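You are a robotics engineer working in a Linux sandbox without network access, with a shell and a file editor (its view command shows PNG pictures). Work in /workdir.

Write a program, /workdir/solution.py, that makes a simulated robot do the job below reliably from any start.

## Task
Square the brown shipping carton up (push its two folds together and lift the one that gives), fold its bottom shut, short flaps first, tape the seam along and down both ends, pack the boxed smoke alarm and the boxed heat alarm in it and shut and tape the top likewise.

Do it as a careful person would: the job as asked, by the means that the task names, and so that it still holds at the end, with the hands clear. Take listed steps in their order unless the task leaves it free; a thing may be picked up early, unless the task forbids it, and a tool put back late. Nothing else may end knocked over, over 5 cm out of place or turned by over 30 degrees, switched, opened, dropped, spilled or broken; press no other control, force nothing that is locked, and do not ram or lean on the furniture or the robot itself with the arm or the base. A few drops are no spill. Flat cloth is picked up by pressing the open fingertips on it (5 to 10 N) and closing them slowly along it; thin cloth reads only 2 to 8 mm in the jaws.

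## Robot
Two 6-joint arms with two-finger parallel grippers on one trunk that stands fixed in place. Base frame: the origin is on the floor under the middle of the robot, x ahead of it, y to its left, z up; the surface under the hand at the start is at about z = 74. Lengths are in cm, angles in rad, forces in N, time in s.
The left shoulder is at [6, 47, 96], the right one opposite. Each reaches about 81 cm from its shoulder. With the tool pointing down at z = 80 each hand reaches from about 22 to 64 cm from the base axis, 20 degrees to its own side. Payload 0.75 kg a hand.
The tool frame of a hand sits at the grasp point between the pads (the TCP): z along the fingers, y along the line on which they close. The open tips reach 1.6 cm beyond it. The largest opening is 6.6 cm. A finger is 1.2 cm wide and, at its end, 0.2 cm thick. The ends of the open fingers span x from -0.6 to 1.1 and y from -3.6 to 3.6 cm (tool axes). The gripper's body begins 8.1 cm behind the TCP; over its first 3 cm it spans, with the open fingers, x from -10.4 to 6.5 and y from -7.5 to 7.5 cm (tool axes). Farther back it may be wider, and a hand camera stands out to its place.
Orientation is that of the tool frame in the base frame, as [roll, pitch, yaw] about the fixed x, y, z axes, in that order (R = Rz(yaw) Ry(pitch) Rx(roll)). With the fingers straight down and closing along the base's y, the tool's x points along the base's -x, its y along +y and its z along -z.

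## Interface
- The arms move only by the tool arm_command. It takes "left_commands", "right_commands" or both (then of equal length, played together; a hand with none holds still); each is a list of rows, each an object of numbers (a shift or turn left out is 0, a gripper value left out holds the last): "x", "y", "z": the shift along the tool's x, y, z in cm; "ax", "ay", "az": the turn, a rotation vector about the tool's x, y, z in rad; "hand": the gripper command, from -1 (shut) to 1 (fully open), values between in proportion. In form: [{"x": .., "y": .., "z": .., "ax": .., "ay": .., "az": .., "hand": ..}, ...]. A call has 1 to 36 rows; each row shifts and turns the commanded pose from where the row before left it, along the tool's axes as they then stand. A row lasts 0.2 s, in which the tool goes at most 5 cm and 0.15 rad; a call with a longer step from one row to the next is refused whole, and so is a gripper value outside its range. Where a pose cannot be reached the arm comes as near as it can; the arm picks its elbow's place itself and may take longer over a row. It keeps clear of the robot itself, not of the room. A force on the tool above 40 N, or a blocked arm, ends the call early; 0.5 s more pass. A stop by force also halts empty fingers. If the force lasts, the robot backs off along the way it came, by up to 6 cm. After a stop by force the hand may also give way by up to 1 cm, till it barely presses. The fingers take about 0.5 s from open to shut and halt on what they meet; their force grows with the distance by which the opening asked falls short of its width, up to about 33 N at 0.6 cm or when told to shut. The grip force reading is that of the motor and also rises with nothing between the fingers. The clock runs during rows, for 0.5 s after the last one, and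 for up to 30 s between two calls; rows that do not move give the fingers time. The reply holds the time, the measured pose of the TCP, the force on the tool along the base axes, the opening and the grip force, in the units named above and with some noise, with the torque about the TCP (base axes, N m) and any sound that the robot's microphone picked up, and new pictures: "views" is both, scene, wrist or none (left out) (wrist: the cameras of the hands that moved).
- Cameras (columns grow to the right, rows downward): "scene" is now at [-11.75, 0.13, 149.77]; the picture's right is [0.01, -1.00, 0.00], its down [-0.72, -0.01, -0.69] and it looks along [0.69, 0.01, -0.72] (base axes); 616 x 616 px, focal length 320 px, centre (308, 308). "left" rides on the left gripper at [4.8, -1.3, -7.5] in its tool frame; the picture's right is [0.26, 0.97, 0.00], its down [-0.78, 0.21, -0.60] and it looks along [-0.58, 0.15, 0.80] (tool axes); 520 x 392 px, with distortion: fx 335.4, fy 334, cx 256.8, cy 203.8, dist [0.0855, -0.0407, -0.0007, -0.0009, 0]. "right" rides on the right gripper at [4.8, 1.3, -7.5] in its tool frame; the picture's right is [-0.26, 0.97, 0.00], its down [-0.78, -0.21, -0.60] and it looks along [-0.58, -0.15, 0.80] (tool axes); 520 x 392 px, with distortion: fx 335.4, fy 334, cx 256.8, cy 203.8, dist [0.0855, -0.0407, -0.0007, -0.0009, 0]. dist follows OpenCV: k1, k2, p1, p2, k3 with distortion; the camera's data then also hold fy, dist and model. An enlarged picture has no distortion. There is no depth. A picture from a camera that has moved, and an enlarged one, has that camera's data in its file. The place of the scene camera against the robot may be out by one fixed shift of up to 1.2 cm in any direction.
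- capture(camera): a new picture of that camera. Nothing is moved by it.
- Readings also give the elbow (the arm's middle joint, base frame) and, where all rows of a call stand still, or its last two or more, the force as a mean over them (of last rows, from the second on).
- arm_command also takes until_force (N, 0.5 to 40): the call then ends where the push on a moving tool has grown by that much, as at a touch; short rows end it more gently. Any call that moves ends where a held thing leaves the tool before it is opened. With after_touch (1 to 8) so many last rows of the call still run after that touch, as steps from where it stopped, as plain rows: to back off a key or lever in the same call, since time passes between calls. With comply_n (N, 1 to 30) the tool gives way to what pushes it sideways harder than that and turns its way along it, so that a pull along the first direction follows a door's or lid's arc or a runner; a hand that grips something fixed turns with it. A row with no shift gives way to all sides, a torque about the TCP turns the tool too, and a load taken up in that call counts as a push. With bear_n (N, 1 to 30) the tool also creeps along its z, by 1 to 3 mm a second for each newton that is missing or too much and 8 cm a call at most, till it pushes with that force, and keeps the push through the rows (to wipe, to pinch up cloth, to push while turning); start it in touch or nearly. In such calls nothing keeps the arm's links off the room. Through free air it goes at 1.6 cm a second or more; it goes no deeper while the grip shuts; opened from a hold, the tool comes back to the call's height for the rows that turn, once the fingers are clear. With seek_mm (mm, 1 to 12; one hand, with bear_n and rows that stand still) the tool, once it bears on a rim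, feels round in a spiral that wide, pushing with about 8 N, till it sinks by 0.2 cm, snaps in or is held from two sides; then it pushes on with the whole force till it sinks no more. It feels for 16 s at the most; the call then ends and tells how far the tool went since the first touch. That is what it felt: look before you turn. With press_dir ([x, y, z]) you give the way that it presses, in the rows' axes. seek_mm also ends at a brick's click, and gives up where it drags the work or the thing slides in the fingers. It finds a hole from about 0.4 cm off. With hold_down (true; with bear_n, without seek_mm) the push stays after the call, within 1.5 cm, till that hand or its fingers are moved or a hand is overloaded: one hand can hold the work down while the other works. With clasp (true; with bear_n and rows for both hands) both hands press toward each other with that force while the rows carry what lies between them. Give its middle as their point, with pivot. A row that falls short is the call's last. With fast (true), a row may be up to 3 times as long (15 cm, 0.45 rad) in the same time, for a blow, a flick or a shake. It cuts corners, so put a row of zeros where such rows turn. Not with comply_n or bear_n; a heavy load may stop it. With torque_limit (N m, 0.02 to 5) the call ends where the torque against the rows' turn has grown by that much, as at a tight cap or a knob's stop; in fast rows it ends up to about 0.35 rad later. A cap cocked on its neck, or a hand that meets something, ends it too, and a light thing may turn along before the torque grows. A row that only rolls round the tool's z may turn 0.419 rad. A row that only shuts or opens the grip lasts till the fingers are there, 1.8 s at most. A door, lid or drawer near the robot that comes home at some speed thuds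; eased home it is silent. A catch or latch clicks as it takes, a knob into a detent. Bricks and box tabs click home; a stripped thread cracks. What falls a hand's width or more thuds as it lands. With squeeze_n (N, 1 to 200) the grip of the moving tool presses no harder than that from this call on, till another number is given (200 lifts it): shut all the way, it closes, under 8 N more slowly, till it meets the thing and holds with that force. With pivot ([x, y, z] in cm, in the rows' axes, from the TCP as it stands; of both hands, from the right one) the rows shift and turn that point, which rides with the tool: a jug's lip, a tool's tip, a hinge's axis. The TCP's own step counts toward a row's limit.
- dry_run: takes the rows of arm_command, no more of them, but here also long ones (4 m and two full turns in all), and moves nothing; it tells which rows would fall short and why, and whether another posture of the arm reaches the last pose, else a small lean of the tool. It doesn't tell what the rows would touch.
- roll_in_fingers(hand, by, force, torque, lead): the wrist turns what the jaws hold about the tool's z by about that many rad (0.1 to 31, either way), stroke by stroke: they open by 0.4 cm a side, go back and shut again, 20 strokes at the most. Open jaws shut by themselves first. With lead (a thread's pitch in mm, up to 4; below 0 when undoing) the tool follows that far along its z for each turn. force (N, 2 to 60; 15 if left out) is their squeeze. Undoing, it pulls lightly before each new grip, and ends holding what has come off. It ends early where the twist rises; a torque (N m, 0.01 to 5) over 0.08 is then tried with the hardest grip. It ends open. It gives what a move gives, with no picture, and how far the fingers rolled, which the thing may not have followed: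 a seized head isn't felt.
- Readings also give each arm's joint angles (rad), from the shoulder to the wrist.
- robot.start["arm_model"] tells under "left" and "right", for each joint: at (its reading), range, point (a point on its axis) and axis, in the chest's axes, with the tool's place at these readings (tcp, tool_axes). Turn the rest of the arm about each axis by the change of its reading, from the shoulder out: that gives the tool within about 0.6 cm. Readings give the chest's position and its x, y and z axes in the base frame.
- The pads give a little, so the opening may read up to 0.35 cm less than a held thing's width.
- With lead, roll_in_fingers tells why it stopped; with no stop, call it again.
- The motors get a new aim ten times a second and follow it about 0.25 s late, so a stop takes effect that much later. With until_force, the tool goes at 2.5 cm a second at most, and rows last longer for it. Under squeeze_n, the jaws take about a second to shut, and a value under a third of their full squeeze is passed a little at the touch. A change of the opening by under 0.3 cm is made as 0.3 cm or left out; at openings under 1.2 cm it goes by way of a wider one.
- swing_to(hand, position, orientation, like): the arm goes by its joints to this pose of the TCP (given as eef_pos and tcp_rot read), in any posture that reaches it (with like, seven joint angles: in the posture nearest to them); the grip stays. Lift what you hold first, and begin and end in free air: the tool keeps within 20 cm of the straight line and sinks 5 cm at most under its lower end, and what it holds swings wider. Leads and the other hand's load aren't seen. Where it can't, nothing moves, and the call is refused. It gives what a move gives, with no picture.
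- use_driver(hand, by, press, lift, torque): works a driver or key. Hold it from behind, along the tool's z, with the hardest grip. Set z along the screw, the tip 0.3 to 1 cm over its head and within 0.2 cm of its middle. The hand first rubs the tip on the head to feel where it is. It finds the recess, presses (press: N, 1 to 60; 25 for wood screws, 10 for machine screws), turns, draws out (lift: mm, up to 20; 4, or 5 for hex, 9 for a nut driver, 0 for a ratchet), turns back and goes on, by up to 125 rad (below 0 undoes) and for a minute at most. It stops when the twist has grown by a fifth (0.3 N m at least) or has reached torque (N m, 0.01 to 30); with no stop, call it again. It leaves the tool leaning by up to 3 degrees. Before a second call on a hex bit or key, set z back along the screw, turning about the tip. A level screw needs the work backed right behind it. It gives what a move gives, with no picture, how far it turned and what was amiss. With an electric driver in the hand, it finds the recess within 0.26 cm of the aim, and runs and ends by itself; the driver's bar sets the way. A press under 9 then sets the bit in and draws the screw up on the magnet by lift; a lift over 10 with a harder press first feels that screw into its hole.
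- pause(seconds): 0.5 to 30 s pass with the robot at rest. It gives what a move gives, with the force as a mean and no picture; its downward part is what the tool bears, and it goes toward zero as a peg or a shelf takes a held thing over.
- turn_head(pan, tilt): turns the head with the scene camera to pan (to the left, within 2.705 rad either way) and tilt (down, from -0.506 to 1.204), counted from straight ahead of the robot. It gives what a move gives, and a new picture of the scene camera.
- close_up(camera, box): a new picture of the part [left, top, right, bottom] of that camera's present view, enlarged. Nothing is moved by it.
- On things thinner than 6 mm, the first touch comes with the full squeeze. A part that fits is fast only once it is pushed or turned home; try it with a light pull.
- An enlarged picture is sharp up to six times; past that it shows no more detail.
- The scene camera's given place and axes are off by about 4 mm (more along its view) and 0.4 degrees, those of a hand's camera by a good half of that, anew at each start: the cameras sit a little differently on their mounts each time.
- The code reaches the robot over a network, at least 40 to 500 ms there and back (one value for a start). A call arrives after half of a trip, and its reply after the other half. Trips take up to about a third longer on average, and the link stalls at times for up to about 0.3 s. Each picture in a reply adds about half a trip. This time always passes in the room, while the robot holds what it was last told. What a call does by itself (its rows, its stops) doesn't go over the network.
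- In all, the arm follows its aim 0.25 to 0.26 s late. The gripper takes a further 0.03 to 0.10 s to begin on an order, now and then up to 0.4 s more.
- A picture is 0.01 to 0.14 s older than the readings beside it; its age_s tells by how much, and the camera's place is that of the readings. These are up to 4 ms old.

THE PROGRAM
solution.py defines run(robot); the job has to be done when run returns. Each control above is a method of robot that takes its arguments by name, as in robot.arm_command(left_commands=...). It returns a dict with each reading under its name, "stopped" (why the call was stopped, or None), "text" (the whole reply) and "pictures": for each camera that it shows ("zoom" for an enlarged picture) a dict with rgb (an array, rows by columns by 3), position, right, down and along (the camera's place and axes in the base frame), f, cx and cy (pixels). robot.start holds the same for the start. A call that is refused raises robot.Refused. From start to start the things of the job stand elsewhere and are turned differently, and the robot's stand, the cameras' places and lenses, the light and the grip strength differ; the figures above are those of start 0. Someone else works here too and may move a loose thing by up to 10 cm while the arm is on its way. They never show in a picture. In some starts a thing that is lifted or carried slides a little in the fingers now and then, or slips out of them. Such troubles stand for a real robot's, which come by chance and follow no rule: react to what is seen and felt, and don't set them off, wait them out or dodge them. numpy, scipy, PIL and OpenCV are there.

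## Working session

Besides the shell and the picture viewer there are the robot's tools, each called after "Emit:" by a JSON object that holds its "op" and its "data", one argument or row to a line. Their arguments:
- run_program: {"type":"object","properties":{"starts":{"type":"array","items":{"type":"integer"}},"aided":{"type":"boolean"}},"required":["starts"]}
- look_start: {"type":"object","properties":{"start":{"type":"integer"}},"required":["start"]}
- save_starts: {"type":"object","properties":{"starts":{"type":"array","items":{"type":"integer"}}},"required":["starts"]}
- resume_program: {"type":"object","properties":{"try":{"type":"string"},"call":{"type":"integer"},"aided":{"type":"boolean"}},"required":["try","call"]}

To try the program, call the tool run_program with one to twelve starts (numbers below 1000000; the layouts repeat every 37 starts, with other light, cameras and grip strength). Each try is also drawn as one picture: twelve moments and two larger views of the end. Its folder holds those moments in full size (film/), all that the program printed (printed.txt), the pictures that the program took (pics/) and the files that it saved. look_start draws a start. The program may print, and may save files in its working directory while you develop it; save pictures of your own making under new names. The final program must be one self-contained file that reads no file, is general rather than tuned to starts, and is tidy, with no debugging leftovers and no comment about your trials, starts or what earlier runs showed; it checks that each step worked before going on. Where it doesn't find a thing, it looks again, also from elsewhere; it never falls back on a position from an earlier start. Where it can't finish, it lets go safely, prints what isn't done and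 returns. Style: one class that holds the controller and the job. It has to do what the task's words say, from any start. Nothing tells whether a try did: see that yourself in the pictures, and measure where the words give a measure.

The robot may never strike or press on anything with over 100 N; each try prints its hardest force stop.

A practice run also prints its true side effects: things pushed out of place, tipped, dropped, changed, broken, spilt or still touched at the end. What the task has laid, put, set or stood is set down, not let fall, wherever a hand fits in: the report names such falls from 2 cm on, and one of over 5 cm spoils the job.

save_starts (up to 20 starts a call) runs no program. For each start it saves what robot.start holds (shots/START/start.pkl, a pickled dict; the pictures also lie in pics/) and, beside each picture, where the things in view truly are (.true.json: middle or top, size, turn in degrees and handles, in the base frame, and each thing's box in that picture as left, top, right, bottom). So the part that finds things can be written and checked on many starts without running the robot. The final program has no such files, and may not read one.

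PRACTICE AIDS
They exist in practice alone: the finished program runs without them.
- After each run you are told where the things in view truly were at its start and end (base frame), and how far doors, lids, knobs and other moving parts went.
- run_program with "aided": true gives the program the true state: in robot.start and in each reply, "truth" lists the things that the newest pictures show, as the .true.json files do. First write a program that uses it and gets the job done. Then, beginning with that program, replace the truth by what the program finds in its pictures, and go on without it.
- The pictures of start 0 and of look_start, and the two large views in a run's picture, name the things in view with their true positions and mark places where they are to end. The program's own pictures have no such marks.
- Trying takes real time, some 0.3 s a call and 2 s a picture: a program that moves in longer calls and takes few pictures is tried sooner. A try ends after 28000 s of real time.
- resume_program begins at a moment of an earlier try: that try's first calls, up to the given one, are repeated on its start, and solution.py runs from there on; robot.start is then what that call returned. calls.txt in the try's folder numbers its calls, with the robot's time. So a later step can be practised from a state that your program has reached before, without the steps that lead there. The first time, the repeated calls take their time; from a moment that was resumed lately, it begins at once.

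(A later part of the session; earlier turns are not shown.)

Emit:
{"op": "run_program", "data": {
  "starts": [125,126,127,128,129,130,131,132,133,134,135,136]
}}

```text
start 125: the program ran to its end; ended at 863 s after 489 calls; force stops 0; side effects: none; picture: runs/155_start125/film.png
truly, at the start (base frame, cm): boxed smoke alarm middle [47.3, -0.1, 79.2], turned 152.0 degrees; brown shipping carton inside top [41.7, -20.9, 82.8], turned -114.0 degrees; boxed heat alarm middle [54.2, 11.0, 79.2], turned 1.0 degrees; brown shipping carton left bottom flap middle [39.0, -15.9, 74.9], turned to 0.0 degrees (shut 90.0, open 0.0); brown shipping carton front bottom flap middle [37.2, -18.9, 74.2], turned to 0.0 degrees (shut 90.0, open 0.0); brown shipping carton left wall middle [48.4, -20.1, 74.9], turned to 2.0 degrees (shut 90.0, open 0.0); brown shipping carton back bottom flap middle [30.3, -34.4, 75.2], turned to 0.0 degrees (shut 90.0, open 0.0); brown shipping carton back wall middle [39.9, -38.8, 75.2], turned to 178.0 degrees (shut 90.0, open 0.0)
truly, at the end (base frame, cm): brown shipping carton middle [44.2, -7.4, 80.5], turned -38.0 degrees; boxed smoke alarm middle [42.9, -17.5, 79.9], turned 143.0 degrees; brown shipping carton inside top [38.9, -14.3, 74.8], turned -38.0 degrees; boxed heat alarm middle [34.1, -10.5, 79.9], turned -36.0 degrees; brown shipping carton back top flap middle [36.2, -17.8, 86.8], turned to 89.9 degrees (shut 90.0, open 0.0); brown shipping carton right top flap middle [45.1, -19.1, 86.4], turned to 89.7 degrees (shut 90.0, open 0.0); brown shipping carton back wall middle [33.6, -21.2, 80.5], turned to 90.2 degrees (shut 90.0, open 0.0); brown shipping carton left top flap middle [32.6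, -9.5, 86.4], turned to 89.7 degrees (shut 90.0, open 0.0); brown shipping carton front top flap middle [41.5, -10.9, 86.8], turned to 89.9 degrees (shut 90.0, open 0.0); brown shipping carton right wall middle [48.5, -21.8, 80.5], turned to 89.8 degrees (shut 90.0, open 0.0)
truly, parts that move: brown shipping carton left bottom flap turns from 90 (shut) to 0 (open) degrees: 0 at the start, 0 to 96.9 on the way, 89.7 at the end; brown shipping carton front bottom flap turns from 90 (shut) to 0 (open) degrees: 0 at the start, -4 to 90.3 on the way, 90 at the end; brown shipping carton left wall turns from 90 (shut) to 0 (open) degrees: 2 at the start, 2 to 134.3 on the way, 89.8 at the end; brown shipping carton back bottom flap turns from 90 (shut) to 0 (open) degrees: 0 at the start, -4.2 to 90.2 on the way, 90 at the end; brown shipping carton back wall turns from 90 (shut) to 0 (open) degrees: 178 at the start, 45.7 to 178 on the way, 90.2 at the end; brown shipping carton back top flap turns from 90 (shut) to 0 (open) degrees: 0 at the start, -7.8 to 90.3 on the way, 89.9 at the end; brown shipping carton front top flap turns from 90 (shut) to 0 (open) degrees: 0 at the start, -9.1 to 90.2 on the way, 89.9 at the end; brown shipping carton left top flap turns from 90 (shut) to 0 (open) degrees: 0 at the start, 0 to 96.8 on the way, 89.7 at the end

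start 126: the program ran to its end; ended at 1200 s after 566 calls; force stops 0; side effects: none; picture: runs/155_start126/film.png
truly, at the start (base frame, cm): brown shipping carton middle [42.2, -13.6, 74.2], turned -95.0 degrees; boxed smoke alarm middle [35.0, 18.5, 79.2], turned -89.0 degrees; brown shipping carton inside top [36.5, -13.0, 82.8], turned -95.0 degrees; boxed heat alarm middle [52.0, 17.8, 79.2], turned -13.0 degrees; brown shipping carton back wall middle [40.6, -30.5, 75.2], turned to 178.0 degrees (shut 90.0, open 0.0); brown shipping carton left wall middle [42.5, -10.1, 74.9], turned to 2.0 degrees (shut 90.0, open 0.0); brown shipping carton back bottom flap middle [30.0, -29.5, 75.2], turned to 0.0 degrees (shut 90.0, open 0.0); brown shipping carton front bottom flap middle [31.6, -12.5, 74.2], turned to 0.0 degrees (shut 90.0, open 0.0); brown shipping carton left bottom flap middle [32.3, -9.1, 74.9], turned to 0.0 degrees (shut 90.0, open 0.0); brown shipping carton back top flap middle [51.2, -31.5, 75.2], turned to 0.0 degrees (shut 90.0, open 0.0); brown shipping carton front top flap middle [52.8, -14.6, 74.2], turned to 0.0 degrees (shut 90.0, open 0.0); brown shipping carton left top flap middle [52.7, -11.0, 74.9], turned to 0.0 degrees (shut 90.0, open 0.0); carton leaflet middle [72.9, -21.8, 87.3], turned -92.0 degrees; red tape gun middle [42.4, -53.8, 76.9], turned 5.0 degrees
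truly, at the end (base frame, cm): brown shipping carton middle [42.9, -7.5, 80.5], turned -42.0 degrees; boxed smoke alarm middle [41.2, -17.5, 79.9], turned 135.0 degrees; boxed heat alarm middle [33.1, -10.0, 79.9], turned 136.0 degrees; brown shipping carton back top flap middle [34.2, -17.2, 86.8], turned to 90.1 degrees (shut 90.0, open 0.0); brown shipping carton right top flap middle [42.9, -19.2, 86.4], turned to 90.0 degrees (shut 90.0, open 0.0); brown shipping carton back wall middle [31.2, -20.4, 80.5], turned to 90.3 degrees (shut 90.0, open 0.0); brown shipping carton right wall middle [46.1, -22.2, 80.5], turned to 89.7 degrees (shut 90.0, open 0.0); brown shipping carton front top flap middle [40.0, -10.7, 86.8], turned to 90.2 degrees (shut 90.0, open 0.0); brown shipping carton left top flap middle [31.3, -8.6, 86.4], turned to 90.0 degrees (shut 90.0, open 0.0); red tape gun middle [44.0, -54.1, 76.9], turned 3.0 degrees
truly, parts that move: brown shipping carton back wall turns from 90 (shut) to 0 (open) degrees: 178 at the start, 45 to 178 on the way, 90.3 at the end; brown shipping carton left wall turns from 90 (shut) to 0 (open) degrees: 2 at the start, 2 to 135 on the way, 89.7 at the end; brown shipping carton back bottom flap turns from 90 (shut) to 0 (open) degrees: 0 at the start, -4.6 to 90.3 on the way, 90 at the end; brown shipping carton front bottom flap turns from 90 (shut) to 0 (open) degrees: 0 at the start, -2.8 to 90.3 on the way, 90 at the end; brown shipping carton left bottom flap turns from 90 (shut) to 0 (open) degrees: 0 at the start, 0 to 104.7 on the way, 89.7 at the end; brown shipping carton back top flap turns from 90 (shut) to 0 (open) degrees: 0 at the start, -7.3 to 90.3 on the way, 90.1 at the end; brown shipping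 carton front top flap turns from 90 (shut) to 0 (open) degrees: 0 at the start, -8.6 to 90.3 on the way, 90.2 at the end; brown shipping carton left top flap turns from 90 (shut) to 0 (open) degrees: 0 at the start, 0 to 98 on the way, 90 at the end

start 127: the program ran to its end; ended at 14 s after 9 calls; force stops 0; side effects: none; picture: runs/155_start127/film.png
truly, at the start (base frame, cm): brown shipping carton middle [31.1, -21.2, 74.2], turned -83.0 degrees; boxed smoke alarm middle [31.4, 2.4, 79.2], turned -2.0 degrees; brown shipping carton inside top [25.5, -22.0, 82.8], turned -83.0 degrees; boxed heat alarm middle [49.2, 7.4, 79.2], turned -175.0 degrees; brown shipping carton back top flap middle [43.9, -36.7, 75.2], turned to 0.0 degrees (shut 90.0, open 0.0); brown shipping carton left top flap middle [40.8, -16.4, 74.9], turned to 0.0 degrees (shut 90.0, open 0.0); brown shipping carton left wall middle [30.7, -17.7, 74.9], turned to 2.0 degrees (shut 90.0, open 0.0); brown shipping carton back wall middle [33.3, -38.1, 75.2], turned to 178.0 degrees (shut 90.0, open 0.0); brown shipping carton front top flap middle [41.7, -19.8, 74.2], turned to 0.0 degrees (shut 90.0, open 0.0); brown shipping carton left bottom flap middle [20.5, -19.1, 74.9], turned to 0.0 degrees (shut 90.0, open 0.0); brown shipping carton back bottom flap middle [22.8, -39.4, 75.2], turned to 0.0 degrees (shut 90.0, open 0.0); red tape gun middle [37.4, -63.8, 76.9], turned 5.0 degrees; carton leaflet middle [70.1, -18.9, 87.3], turned -90.0 degrees
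truly, at the end (base frame, cm): brown shipping carton middle [31.1, -21.2, 74.2], turned -83.0 degrees; boxed smoke alarm middle [31.4, 2.4, 79.2], turned -2.0 degrees; brown shipping carton inside top [25.5, -22.0, 82.8], turned -83.0 degrees; boxed heat alarm middle [49.2, 7.4, 79.2], turned -175.0 degrees; brown shipping carton back wall middle [33.3, -38.1, 75.2], turned to 178.0 degrees (shut 90.0, open 0.0); brown shipping carton back bottom flap middle [22.8, -39.4, 75.2], turned to 0.0 degrees (shut 90.0, open 0.0); brown shipping carton back top flap middle [43.9, -36.7, 75.2], turned to 0.0 degrees (shut 90.0, open 0.0); red tape gun middle [37.4, -63.8, 76.9], turned 5.0 degrees; brown shipping carton left wall middle [30.7, -17.7, 74.9], turned to 2.0 degrees (shut 90.0, open 0.0); brown shipping carton left bottom flap middle [20.5, -19.1, 74.9], turned to 0.0 degrees (shut 90.0, open 0.0); brown shipping carton front top flap middle [41.7, -19.8, 74.2], turned to 0.0 degrees (shut 90.0, open 0.0)
truly, parts that move: brown shipping carton back top flap turns from 90 (shut) to 0 (open) degrees: 0 at the start, 0 to 0 on the way, 0 at the end; brown shipping carton left top flap turns from 90 (shut) to 0 (open) degrees: 0 at the start, 0 to 0 on the way, 0 at the end; brown shipping carton left wall turns from 90 (shut) to 0 (open) degrees: 2 at the start, 2 to 2 on the way, 2 at the end; brown shipping carton back wall turns from 90 (shut) to 0 (open) degrees: 178 at the start, 178 to 178 on the way, 178 at the end; brown shipping carton front top flap turns from 90 (shut) to 0 (open) degrees: 0 at the start, 0 to 0 on the way, 0 at the end; brown shipping carton left bottom flap turns from 90 (shut) to 0 (open) degrees: 0 at the start, 0 to 0 on the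 way, 0 at the end; brown shipping carton back bottom flap turns from 90 (shut) to 0 (open) degrees: 0 at the start, 0 to 0 on the way, 0 at the end
Not done, because it found no way there; nothing moved: getting ready, setting the boxes aside, squaring the carton up, standing the carton bottom up, folding the bottom shut, taping the bottom, turning the carton over, packing the alarms, folding the top shut, taping the top.

start 128: the program ran to its end; ended at 915 s after 522 calls; force stops 0; side effects: none; picture: runs/155_start128/film.png
truly, at the start (base frame, cm): brown shipping carton middle [38.0, -15.0, 74.2], turned -77.0 degrees; boxed smoke alarm middle [39.9, 11.8, 79.2], turned 75.0 degrees; brown shipping carton inside top [32.5, -16.3, 82.8], turned -77.0 degrees; boxed heat alarm middle [52.1, 14.0, 79.2], turned -132.0 degrees; brown shipping carton left bottom flap middle [27.3, -13.9, 74.9], turned to 0.0 degrees (shut 90.0, open 0.0); brown shipping carton front bottom flap middle [27.7, -17.4, 74.2], turned to 0.0 degrees (shut 90.0, open 0.0); brown shipping carton left wall middle [37.2, -11.6, 74.9], turned to 2.0 degrees (shut 90.0, open 0.0); brown shipping carton back bottom flap middle [31.5, -34.0, 75.2], turned to 0.0 degrees (shut 90.0, open 0.0); brown shipping carton left top flap middle [47.2, -9.3, 74.9], turned to 0.0 degrees (shut 90.0, open 0.0); brown shipping carton back wall middle [41.9, -31.6, 75.2], turned to 178.0 degrees (shut 90.0, open 0.0); brown shipping carton front top flap middle [48.4, -12.6, 74.2], turned to 0.0 degrees (shut 90.0, open 0.0); brown shipping carton back top flap middle [52.2, -29.2, 75.2], turned to 0.0 degrees (shut 90.0, open 0.0)
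truly, at the end (base frame, cm): brown shipping carton middle [43.6, -7.6, 80.5], turned -41.0 degrees; boxed smoke alarm middle [42.0, -17.4, 79.9], turned -39.0 degrees; boxed heat alarm middle [33.6, -10.2, 79.9], turned -39.0 degrees; brown shipping carton back top flap middle [35.1, -17.5, 86.8], turned to 89.9 degrees (shut 90.0, open 0.0); brown shipping carton right top flap middle [43.9, -19.3, 86.4], turned to 89.7 degrees (shut 90.0, open 0.0); brown shipping carton back wall middle [32.3, -20.8, 80.5], turned to 90.1 degrees (shut 90.0, open 0.0); brown shipping carton front top flap middle [40.8, -10.9, 86.8], turned to 90.0 degrees (shut 90.0, open 0.0); brown shipping carton left top flap middle [32.0, -9.0, 86.4], turned to 89.7 degrees (shut 90.0, open 0.0); brown shipping carton right wall middle [47.2, -22.1, 80.5], turned to 89.9 degrees (shut 90.0, open 0.0); red tape gun middle [43.4, -53.7, 76.9], turned 5.0 degrees
truly, parts that move: brown shipping carton left bottom flap turns from 90 (shut) to 0 (open) degrees: 0 at the start, 0 to 97.7 on the way, 89.7 at the end; brown shipping carton front bottom flap turns from 90 (shut) to 0 (open) degrees: 0 at the start, -4 to 90.3 on the way, 90 at the end; brown shipping carton left wall turns from 90 (shut) to 0 (open) degrees: 2 at the start, 2 to 135 on the way, 89.9 at the end; brown shipping carton back bottom flap turns from 90 (shut) to 0 (open) degrees: 0 at the start, -3.4 to 90.1 on the way, 90 at the end; brown shipping carton left top flap turns from 90 (shut) to 0 (open) degrees: 0 at the start, 0 to 97.7 on the way, 89.7 at the end; brown shipping carton back wall turns from 90 (shut) to 0 (open) degrees: 178 at the start, 45 to 178 on the way, 90.1 at the end; brown shipping carton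 front top flap turns from 90 (shut) to 0 (open) degrees: 0 at the start, -7.8 to 90 on the way, 90 at the end; brown shipping carton back top flap turns from 90 (shut) to 0 (open) degrees: 0 at the start, -8.8 to 90.3 on the way, 89.9 at the end

start 129: the program ran to its end; ended at 1065 s after 526 calls; force stops 0; side effects: none; picture: runs/155_start129/film.png
truly, at the start (base frame, cm): brown shipping carton middle [44.0, -5.5, 74.2], turned -90.0 degrees; boxed smoke alarm middle [48.3, 14.7, 79.2], turned -145.0 degrees; brown shipping carton inside top [38.3, -5.5, 82.8], turned -90.0 degrees; boxed heat alarm middle [48.6, 25.2, 79.2], turned 161.0 degrees; brown shipping carton back bottom flap middle [33.4, -22.5, 75.2], turned to 0.0 degrees (shut 90.0, open 0.0); brown shipping carton front bottom flap middle [33.4, -5.5, 74.2], turned to 0.0 degrees (shut 90.0, open 0.0); brown shipping carton left bottom flap middle [33.8, -2.0, 74.9], turned to 0.0 degrees (shut 90.0, open 0.0); brown shipping carton back wall middle [44.0, -22.5, 75.2], turned to 178.0 degrees (shut 90.0, open 0.0); brown shipping carton left wall middle [44.0, -2.0, 74.9], turned to 2.0 degrees (shut 90.0, open 0.0); brown shipping carton back top flap middle [54.6, -22.5, 75.2], turned to 0.0 degrees (shut 90.0, open 0.0); brown shipping carton front top flap middle [54.6, -5.5, 74.2], turned to 0.0 degrees (shut 90.0, open 0.0); brown shipping carton left top flap middle [54.2, -2.0, 74.9], turned to 0.0 degrees (shut 90.0, open 0.0)
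truly, at the end (base frame, cm): brown shipping carton middle [44.7, -6.6, 80.5], turned -31.0 degrees; boxed smoke alarm middle [45.0, -16.0, 80.0], turned -28.0 degrees; boxed heat alarm middle [35.0, -10.4, 80.0], turned 153.0 degrees; brown shipping carton back top flap middle [38.1, -17.7, 87.0], turned to 90.1 degrees (shut 90.0, open 0.0); brown shipping carton back wall middle [35.9, -21.5, 80.7], turned to 90.3 degrees (shut 90.0, open 0.0); brown shipping carton right top flap middle [47.1, -18.0, 86.5], turned to 90.0 degrees (shut 90.0, open 0.0); brown shipping carton left top flap middle [33.6, -9.9, 86.5], turned to 90.0 degrees (shut 90.0, open 0.0); brown shipping carton front top flap middle [42.6, -10.2, 86.8], turned to 90.2 degrees (shut 90.0, open 0.0); red tape gun middle [48.2, -48.5, 76.9], turned 6.0 degrees; brown shipping carton right wall middle [50.8, -20.3, 80.6], turned to 89.7 degrees (shut 90.0, open 0.0)
truly, parts that move: brown shipping carton back bottom flap turns from 90 (shut) to 0 (open) degrees: 0 at the start, -2.3 to 90.3 on the way, 89.2 at the end; brown shipping carton front bottom flap turns from 90 (shut) to 0 (open) degrees: 0 at the start, -3.8 to 90 on the way, 89.2 at the end; brown shipping carton left bottom flap turns from 90 (shut) to 0 (open) degrees: 0 at the start, 0 to 100.1 on the way, 89.7 at the end; brown shipping carton back wall turns from 90 (shut) to 0 (open) degrees: 178 at the start, 45 to 178 on the way, 90.3 at the end; brown shipping carton left wall turns from 90 (shut) to 0 (open) degrees: 2 at the start, 2 to 135 on the way, 89.7 at the end; brown shipping carton back top flap turns from 90 (shut) to 0 (open) degrees: 0 at the start, -5.1 to 90.3 on the way, 90.1 at the end; brown shipping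 carton front top flap turns from 90 (shut) to 0 (open) degrees: 0 at the start, -7.1 to 90.3 on the way, 90.2 at the end; brown shipping carton left top flap turns from 90 (shut) to 0 (open) degrees: 0 at the start, 0 to 95.5 on the way, 90 at the end

start 130: the program ran to its end; ended at 847 s after 473 calls; force stops 0; side effects: none; picture: runs/155_start130/film.png
truly, at the start (base frame, cm): boxed smoke alarm middle [38.1, 12.5, 79.2], turned 178.0 degrees; brown shipping carton inside top [33.9, -9.4, 82.8], turned -92.0 degrees; boxed heat alarm middle [60.7, 11.9, 79.2], turned 23.0 degrees; brown shipping carton left bottom flap middle [29.5, -5.7, 74.9], turned to 0.0 degrees (shut 90.0, open 0.0); brown shipping carton front bottom flap middle [29.0, -9.2, 74.2], turned to 0.0 degrees (shut 90.0, open 0.0); brown shipping carton back bottom flap middle [28.3, -26.2, 75.2], turned to 0.0 degrees (shut 90.0, open 0.0); brown shipping carton left wall middle [39.8, -6.1, 74.9], turned to 2.0 degrees (shut 90.0, open 0.0); brown shipping carton back wall middle [38.9, -26.6, 75.2], turned to 178.0 degrees (shut 90.0, open 0.0); brown shipping carton left top flap middle [50.0, -6.5, 74.9], turned to 0.0 degrees (shut 90.0, open 0.0); brown shipping carton front top flap middle [50.2, -10.1, 74.2], turned to 0.0 degrees (shut 90.0, open 0.0); brown shipping carton back top flap middle [49.5, -27.0, 75.2], turned to 0.0 degrees (shut 90.0, open 0.0)
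truly, at the end (base frame, cm): brown shipping carton middle [43.5, -7.9, 80.5], turned -41.0 degrees; brown shipping carton back top flap middle [35.4, -18.2, 86.8], turned to 89.9 degrees (shut 90.0, open 0.0); brown shipping carton right top flap middle [43.9, -19.9, 86.4], turned to 89.7 degrees (shut 90.0, open 0.0); brown shipping carton back wall middle [32.6, -21.4, 80.5], turned to 92.3 degrees (shut 90.0, open 0.0); brown shipping carton front top flap middle [40.6, -11.1, 86.8], turned to 89.9 degrees (shut 90.0, open 0.0); brown shipping carton right wall middle [47.2, -22.6, 80.5], turned to 87.7 degrees (shut 90.0, open 0.0); brown shipping carton left top flap middle [32.2, -9.4, 86.4], turned to 89.7 degrees (shut 90.0, open 0.0); red tape gun middle [43.3, -53.4, 76.9], turned 4.0 degrees
truly, parts that move: brown shipping carton left bottom flap turns from 90 (shut) to 0 (open) degrees: 0 at the start, 0 to 99.3 on the way, 89.7 at the end; brown shipping carton front bottom flap turns from 90 (shut) to 0 (open) degrees: 0 at the start, -5.1 to 90.2 on the way, 90 at the end; brown shipping carton back bottom flap turns from 90 (shut) to 0 (open) degrees: 0 at the start, -4.8 to 90 on the way, 90 at the end; brown shipping carton left wall turns from 90 (shut) to 0 (open) degrees: 2 at the start, 2 to 135 on the way, 87.7 at the end; brown shipping carton back wall turns from 90 (shut) to 0 (open) degrees: 178 at the start, 45 to 178 on the way, 92.3 at the end; brown shipping carton left top flap turns from 90 (shut) to 0 (open) degrees: 0 at the start, 0 to 97.7 on the way, 89.7 at the end; brown shipping carton front top flap turns from 90 (shut) to 0 (open) degrees: 0 at the start, -8.8 to 90 on the way, 89.9 at the end; brown shipping carton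 back top flap turns from 90 (shut) to 0 (open) degrees: 0 at the start, -7.8 to 90.3 on the way, 89.9 at the end

start 131: the program ran to its end; ended at 933 s after 478 calls; force stops 0; side effects: none; picture: runs/155_start131/film.png
truly, at the start (base frame, cm): brown shipping carton middle [45.8, -21.1, 74.2], turned -98.0 degrees; boxed smoke alarm middle [39.4, 6.1, 79.2], turned 48.0 degrees; brown shipping carton inside top [40.2, -20.3, 82.8], turned -98.0 degrees; boxed heat alarm middle [57.9, 4.8, 79.2], turned 152.0 degrees; brown shipping carton left bottom flap middle [36.2, -16.2, 74.9], turned to 0.0 degrees (shut 90.0, open 0.0); brown shipping carton front bottom flap middle [35.3, -19.6, 74.2], turned to 0.0 degrees (shut 90.0, open 0.0); brown shipping carton left wall middle [46.3, -17.6, 74.9], turned to 2.0 degrees (shut 90.0, open 0.0); brown shipping carton back bottom flap middle [33.0, -36.5, 75.2], turned to 0.0 degrees (shut 90.0, open 0.0); brown shipping carton back wall middle [43.5, -37.9, 75.2], turned to 178.0 degrees (shut 90.0, open 0.0); brown shipping carton left top flap middle [56.5, -19.0, 74.9], turned to 0.0 degrees (shut 90.0, open 0.0); brown shipping carton front top flap middle [56.4, -22.6, 74.2], turned to 0.0 degrees (shut 90.0, open 0.0)
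truly, at the end (base frame, cm): brown shipping carton middle [43.0, -7.4, 80.5], turned -41.0 degrees; brown shipping carton back top flap middle [34.5, -17.3, 86.8], turned to 90.1 degrees (shut 90.0, open 0.0); brown shipping carton right top flap middle [43.2, -19.2, 86.4], turned to 90.0 degrees (shut 90.0, open 0.0); brown shipping carton back wall middle [31.6, -20.5, 80.5], turned to 90.3 degrees (shut 90.0, open 0.0); brown shipping carton front top flap middle [40.2, -10.7, 86.8], turned to 90.3 degrees (shut 90.0, open 0.0); brown shipping carton right wall middle [46.5, -22.0, 80.5], turned to 89.7 degrees (shut 90.0, open 0.0); brown shipping carton left top flap middle [31.4, -8.8, 86.4], turned to 90.0 degrees (shut 90.0, open 0.0)
truly, parts that move: brown shipping carton left bottom flap turns from 90 (shut) to 0 (open) degrees: 0 at the start, 0 to 95.3 on the way, 89.7 at the end; brown shipping carton front bottom flap turns from 90 (shut) to 0 (open) degrees: 0 at the start, -4.3 to 90.3 on the way, 90 at the end; brown shipping carton left wall turns from 90 (shut) to 0 (open) degrees: 2 at the start, 2 to 135 on the way, 89.7 at the end; brown shipping carton back bottom flap turns from 90 (shut) to 0 (open) degrees: 0 at the start, -2.6 to 90.3 on the way, 90 at the end; brown shipping carton back wall turns from 90 (shut) to 0 (open) degrees: 178 at the start, 45 to 178 on the way, 90.3 at the end; brown shipping carton left top flap turns from 90 (shut) to 0 (open) degrees: 0 at the start, 0 to 97.8 on the way, 90 at the end; brown shipping carton front top flap turns from 90 (shut) to 0 (open) degrees: 0 at the start, -7.4 to 90.3 on the way, 90.3 at the end; brown shipping carton back top flap turns from 90 (shut) to 0 (open) degrees: 0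 at the start, -7.4 to 90.3 on the way, 90.1 at the end

start 132: the program ran to its end; ended at 253 s after 198 calls; force stops 0; side effects: sh smoke is still touched; sh heat is still touched; sh heat was dropped, not set down; boxed heat alarm was let fall 8 cm into its place; picture: runs/155_start132/film.png
truly, at the start (base frame, cm): brown shipping carton middle [40.0, -6.4, 74.2], turned -78.0 degrees; boxed smoke alarm middle [36.4, 11.9, 79.2], turned 14.0 degrees; brown shipping carton inside top [34.4, -7.6, 82.8], turned -78.0 degrees; boxed heat alarm middle [54.9, 16.3, 79.2], turned 180.0 degrees; brown shipping carton front bottom flap middle [29.6, -8.7, 74.2], turned to 0.0 degrees (shut 90.0, open 0.0); brown shipping carton left bottom flap middle [29.3, -5.2, 74.9], turned to 0.0 degrees (shut 90.0, open 0.0); brown shipping carton left wall middle [39.3, -3.0, 74.9], turned to 2.0 degrees (shut 90.0, open 0.0); brown shipping carton back bottom flap middle [33.2, -25.3, 75.2], turned to 0.0 degrees (shut 90.0, open 0.0); brown shipping carton back wall middle [43.6, -23.1, 75.2], turned to 178.0 degrees (shut 90.0, open 0.0); brown shipping carton left top flap middle [49.3, -0.9, 74.9], turned to 0.0 degrees (shut 90.0, open 0.0); brown shipping carton front top flap middle [50.4, -4.2, 74.2], turned to 0.0 degrees (shut 90.0, open 0.0); brown shipping carton back top flap middle [54.0, -20.8, 75.2], turned to 0.0 degrees (shut 90.0, open 0.0)
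truly, at the end (base frame, cm): brown shipping carton middle [40.4, -6.6, 74.2], turned -79.0 degrees; boxed smoke alarm middle [-5.5, -3.0, 88.5], turned -88.0 degrees; brown shipping carton inside top [34.8, -7.7, 82.8], turned -79.0 degrees; boxed heat alarm middle [21.8, -2.3, 79.2], turned -90.0 degrees; brown shipping carton right bottom flap middle [34.3, -28.7, 74.5], turned to -0.0 degrees (shut 90.0, open 0.0); brown shipping carton back bottom flap middle [33.3, -25.3, 75.2], turned to 0.0 degrees (shut 90.0, open 0.0); brown shipping carton right wall middle [44.4, -26.8, 74.5], turned to 2.0 degrees (shut 90.0, open 0.0); brown shipping carton back wall middle [43.7, -23.3, 75.2], turned to 178.0 degrees (shut 90.0, open 0.0); red tape gun middle [47.4, -58.8, 76.9], turned 5.0 degrees
truly, parts that move: brown shipping carton front bottom flap turns from 90 (shut) to 0 (open) degrees: 0 at the start, -0.2 to 0 on the way, -0 at the end; brown shipping carton left bottom flap turns from 90 (shut) to 0 (open) degrees: 0 at the start, 0 to 0.6 on the way, 0.4 at the end; brown shipping carton left wall turns from 90 (shut) to 0 (open) degrees: 2 at the start, 2 to 2 on the way, 2 at the end; brown shipping carton back bottom flap turns from 90 (shut) to 0 (open) degrees: 0 at the start, 0 to 0 on the way, 0 at the end; brown shipping carton back wall turns from 90 (shut) to 0 (open) degrees: 178 at the start, 178 to 178 on the way, 178 at the end; brown shipping carton left top flap turns from 90 (shut) to 0 (open) degrees: 0 at the start, 0 to 0 on the way, 0 at the end; brown shipping carton front top flap turns from 90 (shut) to 0 (open) degrees: 0 at the start, 0 to 0.1 on the way, 0.1 at the end; brown shipping carton back top flap turns from 90 (shut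) to 0 (open) degrees: 0 at the start, 0 to 0 on the way, 0 at the end
Not done, because a pose was out of reach: setting the boxes aside, squaring the carton up, standing the carton bottom up, folding the bottom shut, taping the bottom, turning the carton over, packing the alarms, folding the top shut, taping the top.

start 133: the program ran to its end; ended at 865 s after 473 calls; force stops 0; side effects: none; picture: runs/155_start133/film.png
truly, at the start (base frame, cm): brown shipping carton middle [47.3, -10.0, 74.2], turned -90.0 degrees; boxed smoke alarm middle [32.7, 12.4, 79.2], turned 73.0 degrees; brown shipping carton inside top [41.6, -10.0, 82.8], turned -90.0 degrees; boxed heat alarm middle [47.5, 12.1, 79.2], turned 43.0 degrees; brown shipping carton left bottom flap middle [37.0, -6.5, 74.9], turned to 0.0 degrees (shut 90.0, open 0.0); brown shipping carton front bottom flap middle [36.6, -10.0, 74.2], turned to 0.0 degrees (shut 90.0, open 0.0); brown shipping carton back bottom flap middle [36.7, -27.0, 75.2], turned to 0.0 degrees (shut 90.0, open 0.0); brown shipping carton left wall middle [47.2, -6.4, 74.9], turned to 2.0 degrees (shut 90.0, open 0.0); brown shipping carton back wall middle [47.4, -26.9, 75.2], turned to 178.0 degrees (shut 90.0, open 0.0); brown shipping carton left top flap middle [57.5, -6.4, 74.9], turned to 0.0 degrees (shut 90.0, open 0.0); brown shipping carton front top flap middle [57.9, -9.9, 74.2], turned to 0.0 degrees (shut 90.0, open 0.0); brown shipping carton back top flap middle [58.0, -26.9, 75.2], turned to 0.0 degrees (shut 90.0, open 0.0)
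truly, at the end (base frame, cm): brown shipping carton middle [42.9, -7.9, 80.5], turned -41.0 degrees; boxed smoke alarm middle [41.6, -18.0, 79.9], turned -37.0 degrees; boxed heat alarm middle [32.5, -10.6, 79.9], turned 142.0 degrees; brown shipping carton back top flap middle [34.7, -18.1, 86.8], turned to 90.0 degrees (shut 90.0, open 0.0); brown shipping carton right top flap middle [43.3, -19.9, 86.4], turned to 89.9 degrees (shut 90.0, open 0.0); brown shipping carton back wall middle [31.9, -21.4, 80.5], turned to 91.5 degrees (shut 90.0, open 0.0); brown shipping carton front top flap middle [40.1, -11.2, 86.8], turned to 90.2 degrees (shut 90.0, open 0.0); brown shipping carton right wall middle [46.7, -22.6, 80.5], turned to 88.5 degrees (shut 90.0, open 0.0); brown shipping carton left top flap middle [31.5, -9.4, 86.4], turned to 89.9 degrees (shut 90.0, open 0.0); red tape gun middle [48.4, -48.6, 76.9], turned 6.0 degrees
truly, parts that move: brown shipping carton left bottom flap turns from 90 (shut) to 0 (open) degrees: 0 at the start, 0 to 97 on the way, 89.7 at the end; brown shipping carton front bottom flap turns from 90 (shut) to 0 (open) degrees: 0 at the start, -5.5 to 90.3 on the way, 90 at the end; brown shipping carton back bottom flap turns from 90 (shut) to 0 (open) degrees: 0 at the start, -2.7 to 90.3 on the way, 90 at the end; brown shipping carton left wall turns from 90 (shut) to 0 (open) degrees: 2 at the start, 2 to 135 on the way, 88.5 at the end; brown shipping carton back wall turns from 90 (shut) to 0 (open) degrees: 178 at the start, 45 to 178 on the way, 91.5 at the end; brown shipping carton left top flap turns from 90 (shut) to 0 (open) degrees: 0 at the start, 0 to 95.1 on the way, 89.9 at the end; brown shipping carton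 front top flap turns from 90 (shut) to 0 (open) degrees: 0 at the start, -6.8 to 90.2 on the way, 90.2 at the end; brown shipping carton back top flap turns from 90 (shut) to 0 (open) degrees: 0 at the start, -10.4 to 90.3 on the way, 90 at the end

start 134: the program ran to its end; ended at 1574 s after 835 calls; force stops 0; side effects: none; picture: runs/155_start134/film.png
truly, at the start (base frame, cm): boxed smoke alarm middle [34.6, 9.2, 79.2], turned 108.0 degrees; brown shipping carton inside top [34.7, -17.2, 82.8], turned -73.0 degrees; boxed heat alarm middle [55.4, 6.4, 79.2], turned -167.0 degrees; brown shipping carton back wall middle [45.2, -31.8, 75.2], turned to 178.0 degrees (shut 90.0, open 0.0); brown shipping carton back bottom flap middle [35.0, -34.9, 75.2], turned to 0.0 degrees (shut 90.0, open 0.0); brown shipping carton front bottom flap middle [30.0, -18.6, 74.2], turned to 0.0 degrees (shut 90.0, open 0.0); brown shipping carton left wall middle [39.2, -12.2, 74.9], turned to 2.0 degrees (shut 90.0, open 0.0); brown shipping carton left bottom flap middle [29.4, -15.2, 74.9], turned to 0.0 degrees (shut 90.0, open 0.0); brown shipping carton back top flap middle [55.3, -28.6, 75.2], turned to 0.0 degrees (shut 90.0, open 0.0); brown shipping carton front top flap middle [50.4, -12.4, 74.2], turned to 0.0 degrees (shut 90.0, open 0.0); brown shipping carton left top flap middle [48.9, -9.1, 74.9], turned to 0.0 degrees (shut 90.0, open 0.0); carton leaflet middle [73.7, -15.4, 87.3], turned -91.0 degrees
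truly, at the end (base frame, cm): brown shipping carton middle [43.5, -8.3, 80.5], turned -42.0 degrees; brown shipping carton back top flap middle [34.8, -18.0, 86.8], turned to 90.0 degrees (shut 90.0, open 0.0); brown shipping carton right top flap middle [43.5, -20.0, 86.4], turned to 90.0 degrees (shut 90.0, open 0.0); brown shipping carton back wall middle [31.9, -21.2, 80.5], turned to 90.3 degrees (shut 90.0, open 0.0); brown shipping carton front top flap middle [40.6, -11.5, 86.8], turned to 90.2 degrees (shut 90.0, open 0.0); brown shipping carton right wall middle [46.7, -22.9, 80.5], turned to 89.7 degrees (shut 90.0, open 0.0); brown shipping carton left top flap middle [31.9, -9.5, 86.4], turned to 90.0 degrees (shut 90.0, open 0.0)
truly, parts that move: brown shipping carton back wall turns from 90 (shut) to 0 (open) degrees: 178 at the start, 45 to 178 on the way, 90.3 at the end; brown shipping carton back bottom flap turns from 90 (shut) to 0 (open) degrees: 0 at the start, -5 to 90.3 on the way, 90 at the end; brown shipping carton front bottom flap turns from 90 (shut) to 0 (open) degrees: 0 at the start, -2.3 to 90.3 on the way, 90 at the end; brown shipping carton left wall turns from 90 (shut) to 0 (open) degrees: 2 at the start, 2 to 135 on the way, 89.7 at the end; brown shipping carton left bottom flap turns from 90 (shut) to 0 (open) degrees: 0 at the start, 0 to 102.5 on the way, 89.7 at the end; brown shipping carton back top flap turns from 90 (shut) to 0 (open) degrees: 0 at the start, -7 to 90.3 on the way, 90 at the end; brown shipping carton front top flap turns from 90 (shut) to 0 (open) degrees: 0 at the start, -9.4 to 90.3 on the way, 90.2 at the end; brown shipping carton left top flap turns from 90 (shut) to 0 (open) degrees: 0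 at the start, 0 to 97.8 on the way, 90 at the end

start 135: the program ran to its end; ended at 926 s after 475 calls; force stops 0; side effects: none; picture: runs/155_start135/film.png
truly, at the start (base frame, cm): boxed smoke alarm middle [37.6, 9.0, 79.2], turned -17.0 degrees; brown shipping carton inside top [32.8, -12.1, 82.8], turned -91.0 degrees; boxed heat alarm middle [60.8, 3.9, 79.2], turned 156.0 degrees; brown shipping carton front bottom flap middle [27.9, -12.1, 74.2], turned to 0.0 degrees (shut 90.0, open 0.0); brown shipping carton left bottom flap middle [28.3, -8.6, 74.9], turned to 0.0 degrees (shut 90.0, open 0.0); brown shipping carton back bottom flap middle [27.7, -29.1, 75.2], turned to 0.0 degrees (shut 90.0, open 0.0); brown shipping carton left wall middle [38.5, -8.7, 74.9], turned to 2.0 degrees (shut 90.0, open 0.0); brown shipping carton back wall middle [38.3, -29.2, 75.2], turned to 178.0 degrees (shut 90.0, open 0.0); brown shipping carton left top flap middle [48.8, -8.8, 74.9], turned to 0.0 degrees (shut 90.0, open 0.0); brown shipping carton front top flap middle [49.1, -12.3, 74.2], turned to 0.0 degrees (shut 90.0, open 0.0); brown shipping carton back top flap middle [48.9, -29.3, 75.2], turned to 0.0 degrees (shut 90.0, open 0.0)
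truly, at the end (base frame, cm): brown shipping carton middle [43.8, -7.8, 80.5], turned -38.0 degrees; brown shipping carton back top flap middle [35.7, -18.0, 86.8], turned to 89.8 degrees (shut 90.0, open 0.0); brown shipping carton right top flap middle [44.6, -19.5, 86.4], turned to 89.7 degrees (shut 90.0, open 0.0); brown shipping carton back wall middle [33.0, -21.4, 80.5], turned to 90.1 degrees (shut 90.0, open 0.0); brown shipping carton left top flap middle [32.2, -9.7, 86.4], turned to 89.7 degrees (shut 90.0, open 0.0); brown shipping carton front top flap middle [41.1, -11.2, 86.8], turned to 89.5 degrees (shut 90.0, open 0.0); brown shipping carton right wall middle [48.0, -22.1, 80.5], turned to 89.9 degrees (shut 90.0, open 0.0); red tape gun middle [49.2, -58.5, 76.9], turned 4.0 degrees
truly, parts that move: brown shipping carton front bottom flap turns from 90 (shut) to 0 (open) degrees: 0 at the start, -5.4 to 90.3 on the way, 90 at the end; brown shipping carton left bottom flap turns from 90 (shut) to 0 (open) degrees: 0 at the start, 0 to 101.3 on the way, 89.7 at the end; brown shipping carton back bottom flap turns from 90 (shut) to 0 (open) degrees: 0 at the start, -6.4 to 90 on the way, 90 at the end; brown shipping carton left wall turns from 90 (shut) to 0 (open) degrees: 2 at the start, 2 to 135 on the way, 89.9 at the end; brown shipping carton back wall turns from 90 (shut) to 0 (open) degrees: 178 at the start, 45 to 178 on the way, 90.1 at the end; brown shipping carton left top flap turns from 90 (shut) to 0 (open) degrees: 0 at the start, 0 to 97.5 on the way, 89.7 at the end; brown shipping carton front top flap turns from 90 (shut) to 0 (open) degrees: 0 at the start, -9.3 to 90 on the way, 89.5 at the end; brown shipping carton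 back top flap turns from 90 (shut) to 0 (open) degrees: 0 at the start, -9.1 to 90.3 on the way, 89.8 at the end

start 136: the program ran to its end; ended at 812 s after 455 calls; force stops 0; side effects: none; picture: runs/155_start136/film.png
truly, at the start (base frame, cm): brown shipping carton middle [34.1, -13.3, 74.2], turned -92.0 degrees; boxed smoke alarm middle [30.5, 14.9, 79.2], turned 122.0 degrees; brown shipping carton inside top [28.4, -13.1, 82.8], turned -92.0 degrees; boxed heat alarm middle [49.0, 9.8, 79.2], turned 39.0 degrees; brown shipping carton left wall middle [34.3, -9.8, 74.9], turned to 2.0 degrees (shut 90.0, open 0.0); brown shipping carton left bottom flap middle [24.0, -9.5, 74.9], turned to 0.0 degrees (shut 90.0, open 0.0); brown shipping carton back wall middle [33.5, -30.3, 75.2], turned to 178.0 degrees (shut 90.0, open 0.0); brown shipping carton back bottom flap middle [22.9, -29.9, 75.2], turned to 0.0 degrees (shut 90.0, open 0.0); brown shipping carton left top flap middle [44.5, -10.2, 74.9], turned to 0.0 degrees (shut 90.0, open 0.0); brown shipping carton front top flap middle [44.8, -13.7, 74.2], turned to 0.0 degrees (shut 90.0, open 0.0); brown shipping carton back top flap middle [44.2, -30.7, 75.2], turned to 0.0 degrees (shut 90.0, open 0.0)
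truly, at the end (base frame, cm): brown shipping carton middle [44.0, -8.0, 80.5], turned -44.0 degrees; boxed smoke alarm middle [42.0, -18.1, 79.9], turned 138.0 degrees; brown shipping carton inside top [38.1, -14.2, 74.8], turned -44.0 degrees; boxed heat alarm middle [34.0, -10.3, 79.9], turned 136.0 degrees; brown shipping carton back top flap middle [35.1, -17.5, 86.8], turned to 90.2 degrees (shut 90.0, open 0.0); brown shipping carton right top flap middle [43.8, -19.7, 86.4], turned to 89.9 degrees (shut 90.0, open 0.0); brown shipping carton back wall middle [32.1, -20.6, 80.5], turned to 90.3 degrees (shut 90.0, open 0.0); brown shipping carton right wall middle [46.9, -22.7, 80.5], turned to 89.7 degrees (shut 90.0, open 0.0); brown shipping carton front top flap middle [41.1, -11.1, 86.8], turned to 90.2 degrees (shut 90.0, open 0.0); brown shipping carton left top flap middle [32.4, -8.8, 86.4], turned to 89.9 degrees (shut 90.0, open 0.0); red tape gun middle [43.2, -53.8, 76.9], turned 4.0 degrees
truly, parts that move: brown shipping carton left wall turns from 90 (shut) to 0 (open) degrees: 2 at the start, 2 to 134 on the way, 89.7 at the end; brown shipping carton left bottom flap turns from 90 (shut) to 0 (open) degrees: 0 at the start, 0 to 102.9 on the way, 89.8 at the end; brown shipping carton back wall turns from 90 (shut) to 0 (open) degrees: 178 at the start, 46 to 178 on the way, 90.3 at the end; brown shipping carton back bottom flap turns from 90 (shut) to 0 (open) degrees: 0 at the start, -5.1 to 90.3 on the way, 90 at the end; brown shipping carton left top flap turns from 90 (shut) to 0 (open) degrees: 0 at the start, 0 to 97.9 on the way, 89.9 at the end; brown shipping carton front top flap turns from 90 (shut) to 0 (open) degrees: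 0 at the start, -8.1 to 90.3 on the way, 90.2 at the end; brown shipping carton back top flap turns from 90 (shut) to 0 (open) degrees: 0 at the start, -7.5 to 90.3 on the way, 90.2 at the end; brown shipping carton front bottom flap turns from 90 (shut) to 0 (open) degrees: 0 at the start, -3.7 to 90.3 on the way, 90 at the end
```

```bash
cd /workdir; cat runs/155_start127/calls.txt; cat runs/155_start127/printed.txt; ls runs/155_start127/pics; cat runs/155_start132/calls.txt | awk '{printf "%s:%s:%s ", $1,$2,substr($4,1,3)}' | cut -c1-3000
```

```text
1 1.6 s arm_command
2 2.6 s arm_command
3 3.5 s arm_command
4 8.2 s arm_command
5 9.6 s arm_command
6 10.7 s arm_command
7 12.1 s arm_command
8 14.2 s arm_command
Not done, because it found no way there; nothing moved: getting ready, setting the boxes aside, squaring the carton up, standing the carton bottom up, folding the bottom shut, taping the bottom, turning the carton over, packing the alarms, folding the top shut, taping the top.
000_left.json
000_left.png
000_right.json
000_right.png
000_scene.json
000_scene.png
1:0.8:swi 2:1.6:swi 3:5.3:arm 4:6.6:tur 5:12.9:arm 6:13.0:clo 7:15.5:arm 8:15.5:clo 9:17.6:arm 10:17.7:clo 11:20.9:arm 12:21.0:clo 13:22.4:arm 14:22.5:clo 15:24.5:arm 16:24.6:clo 17:27.9:arm 18:27.9:clo 19:30.4:arm 20:30.5:clo 21:33.0:arm 22:33.1:clo 23:35.2:arm 24:35.2:clo 25:38.9:arm 26:46.7:arm 27:46.8:clo 28:49.3:arm 29:49.5:clo 30:51.6:arm 31:51.7:clo 32:54.8:arm 33:54.9:clo 34:56.2:arm 35:56.3:clo 36:57.7:arm 37:57.8:clo 38:61.1:arm 39:61.1:clo 40:63.6:arm 41:63.7:clo 42:66.2:arm 43:66.2:clo 44:68.3:arm 45:68.4:clo 46:72.0:arm 47:74.3:cap 48:75.0:clo 49:75.2:cap 50:75.4:clo 51:75.6:cap 52:75.8:clo 53:79.5:arm 54:80.2:arm 55:81.0:arm 56:81.8:arm 57:81.9:clo 58:82.9:arm 59:84.5:arm 60:85.9:arm 61:87.8:arm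 62:91.6:arm 63:92.6:arm 64:93.6:arm 65:94.4:arm 66:95.6:arm 67:97.2:arm 68:98.5:arm 69:104.7:arm 70:104.8:cap 71:105.0:clo 72:105.1:cap 73:105.3:clo 74:112.8:arm 75:113.7:arm 76:114.5:arm 77:115.2:arm 78:116.0:arm 79:116.1:clo 80:117.1:arm 81:118.0:arm 82:118.8:arm 83:119.6:arm 84:121.2:arm 85:122.6:arm 86:125.1:arm 87:129.9:arm 88:131.4:arm 89:132.4:arm 90:133.8:arm 91:138.8:arm 92:138.9:cap 93:139.1:clo 94:139.3:cap 95:139.4:clo 96:139.6:cap 97:139.8:clo 98:139.9:cap 99:140.1:clo 100:145.0:arm 101:145.8:arm 102:146.6:arm 103:147.3:arm 104:148.2:arm 105:148.2:clo 106:149.3:arm 107:150.1:arm 108:150.9:arm 109:152.0:arm 110:153.4:arm 111:154.4:arm 112:157.2:arm 113:162.0:arm 114:162.1:cap 115:162.3:clo 116:162.5:cap 117:162.7:clo 118:162.8:cap 119:163.0:clo 120:163.1:cap 121:163.3:clo 122:168.2:arm 123:169.0:arm 124:169.8:arm 125:169.8:clo 126:170.9:arm 127:172.1:arm 128:173.4:arm 129:174.4:arm 130:177.2:arm 131:182.0:arm 132:182.1:cap 133:182.3:clo 134:182.4:cap 135:182.6:clo 136:182.8:cap 137:183.0:clo 138:183.1:cap 139:183.3:clo 140:188.2:arm 141:189.0:arm 142:189.8:arm 143:190.6:arm 144:191.3:arm 145:191.5:clo 146:192.6:arm 147:193.3:arm 148:194.1:arm 149:194.9:arm 150:196.1:arm 151:197.5:arm 152:198.4:arm 153:201.4:arm 154:206.4:arm 155:206.6:cap 156:207.0:clo 157:207.1:cap 158:207.3:clo 159:207.4:cap 160:207.6:clo 161:207.8:cap 162:208.0:clo 163:213.0:arm 164:213.7:arm 165:214.5:arm 166:215.3:arm 167:215.4:clo 168:216.4:arm 169:217.2:arm 170:218.0:arm 171:219.2:arm 172:220.6:arm 173:221.5:arm 174:224.3:arm 175:229.3:arm 176:229.4:cap 177:229.7:clo 178:229.8:cap 179:230.0:clo 180:230.1:cap 181:230.3:clo 182:230.5:cap 183:230.7:clo 184:235.5:arm 185:236.3:arm 186:237.1:arm 187:237.9:arm 188:238.7:arm 189:238.8:clo 190:239.8:arm 191:240.6:arm 192:241.4:arm 193:242.2:arm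 194:243.3:arm 195:244.7:arm 196:245.7:arm 197:248.5:arm 198:253.3:arm 
```

View /workdir/runs/155_start132/film.png

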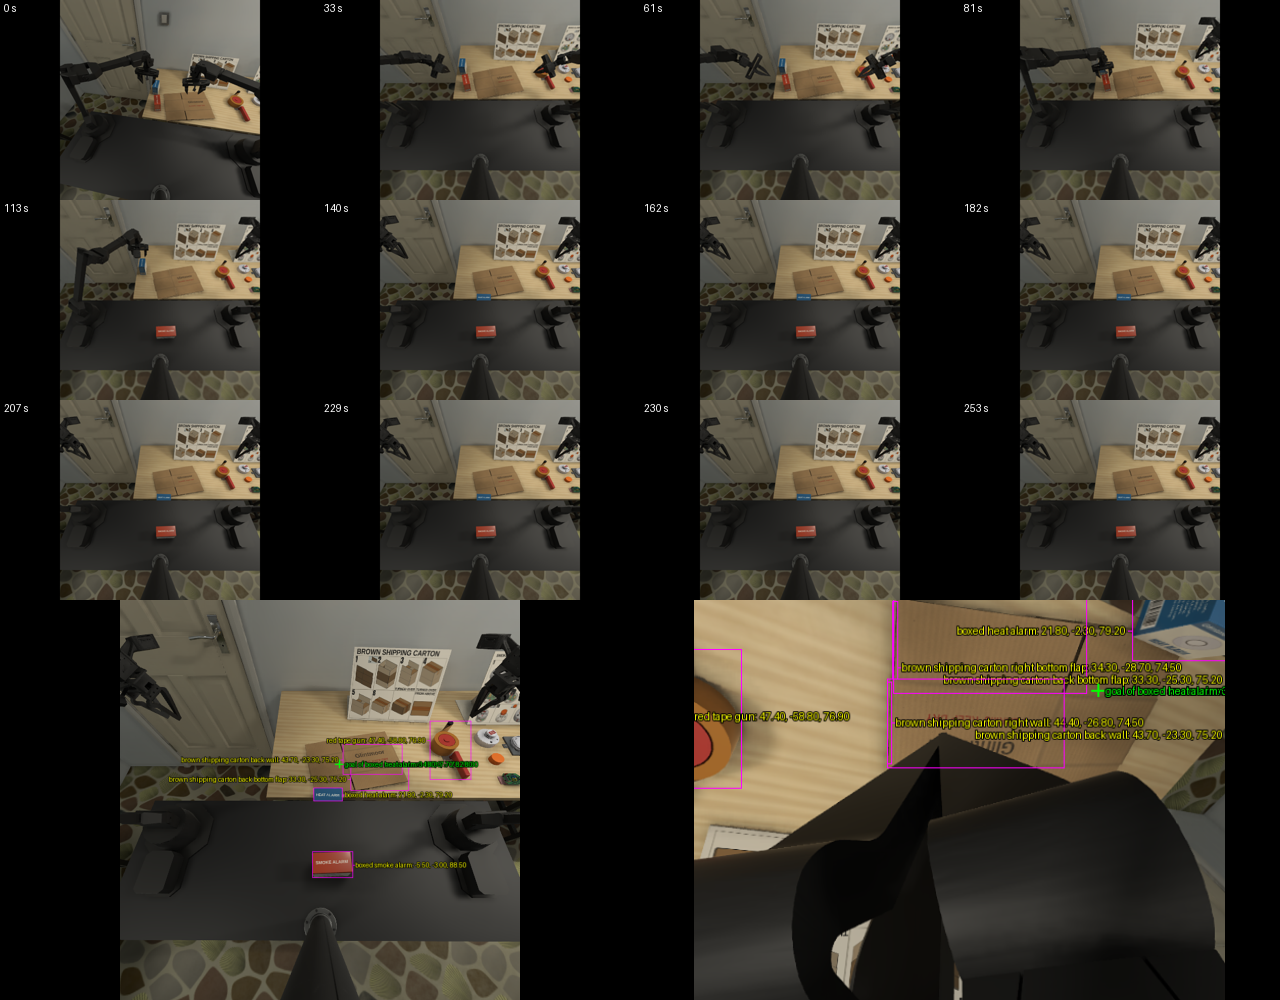

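Emit:
{"op": "save_starts", "data": {
  "starts": [127]
}}

```text
shots/127: start.pkl, pics/000_scene.true.json, pics/000_right.true.json, pics/000_left.true.json
```

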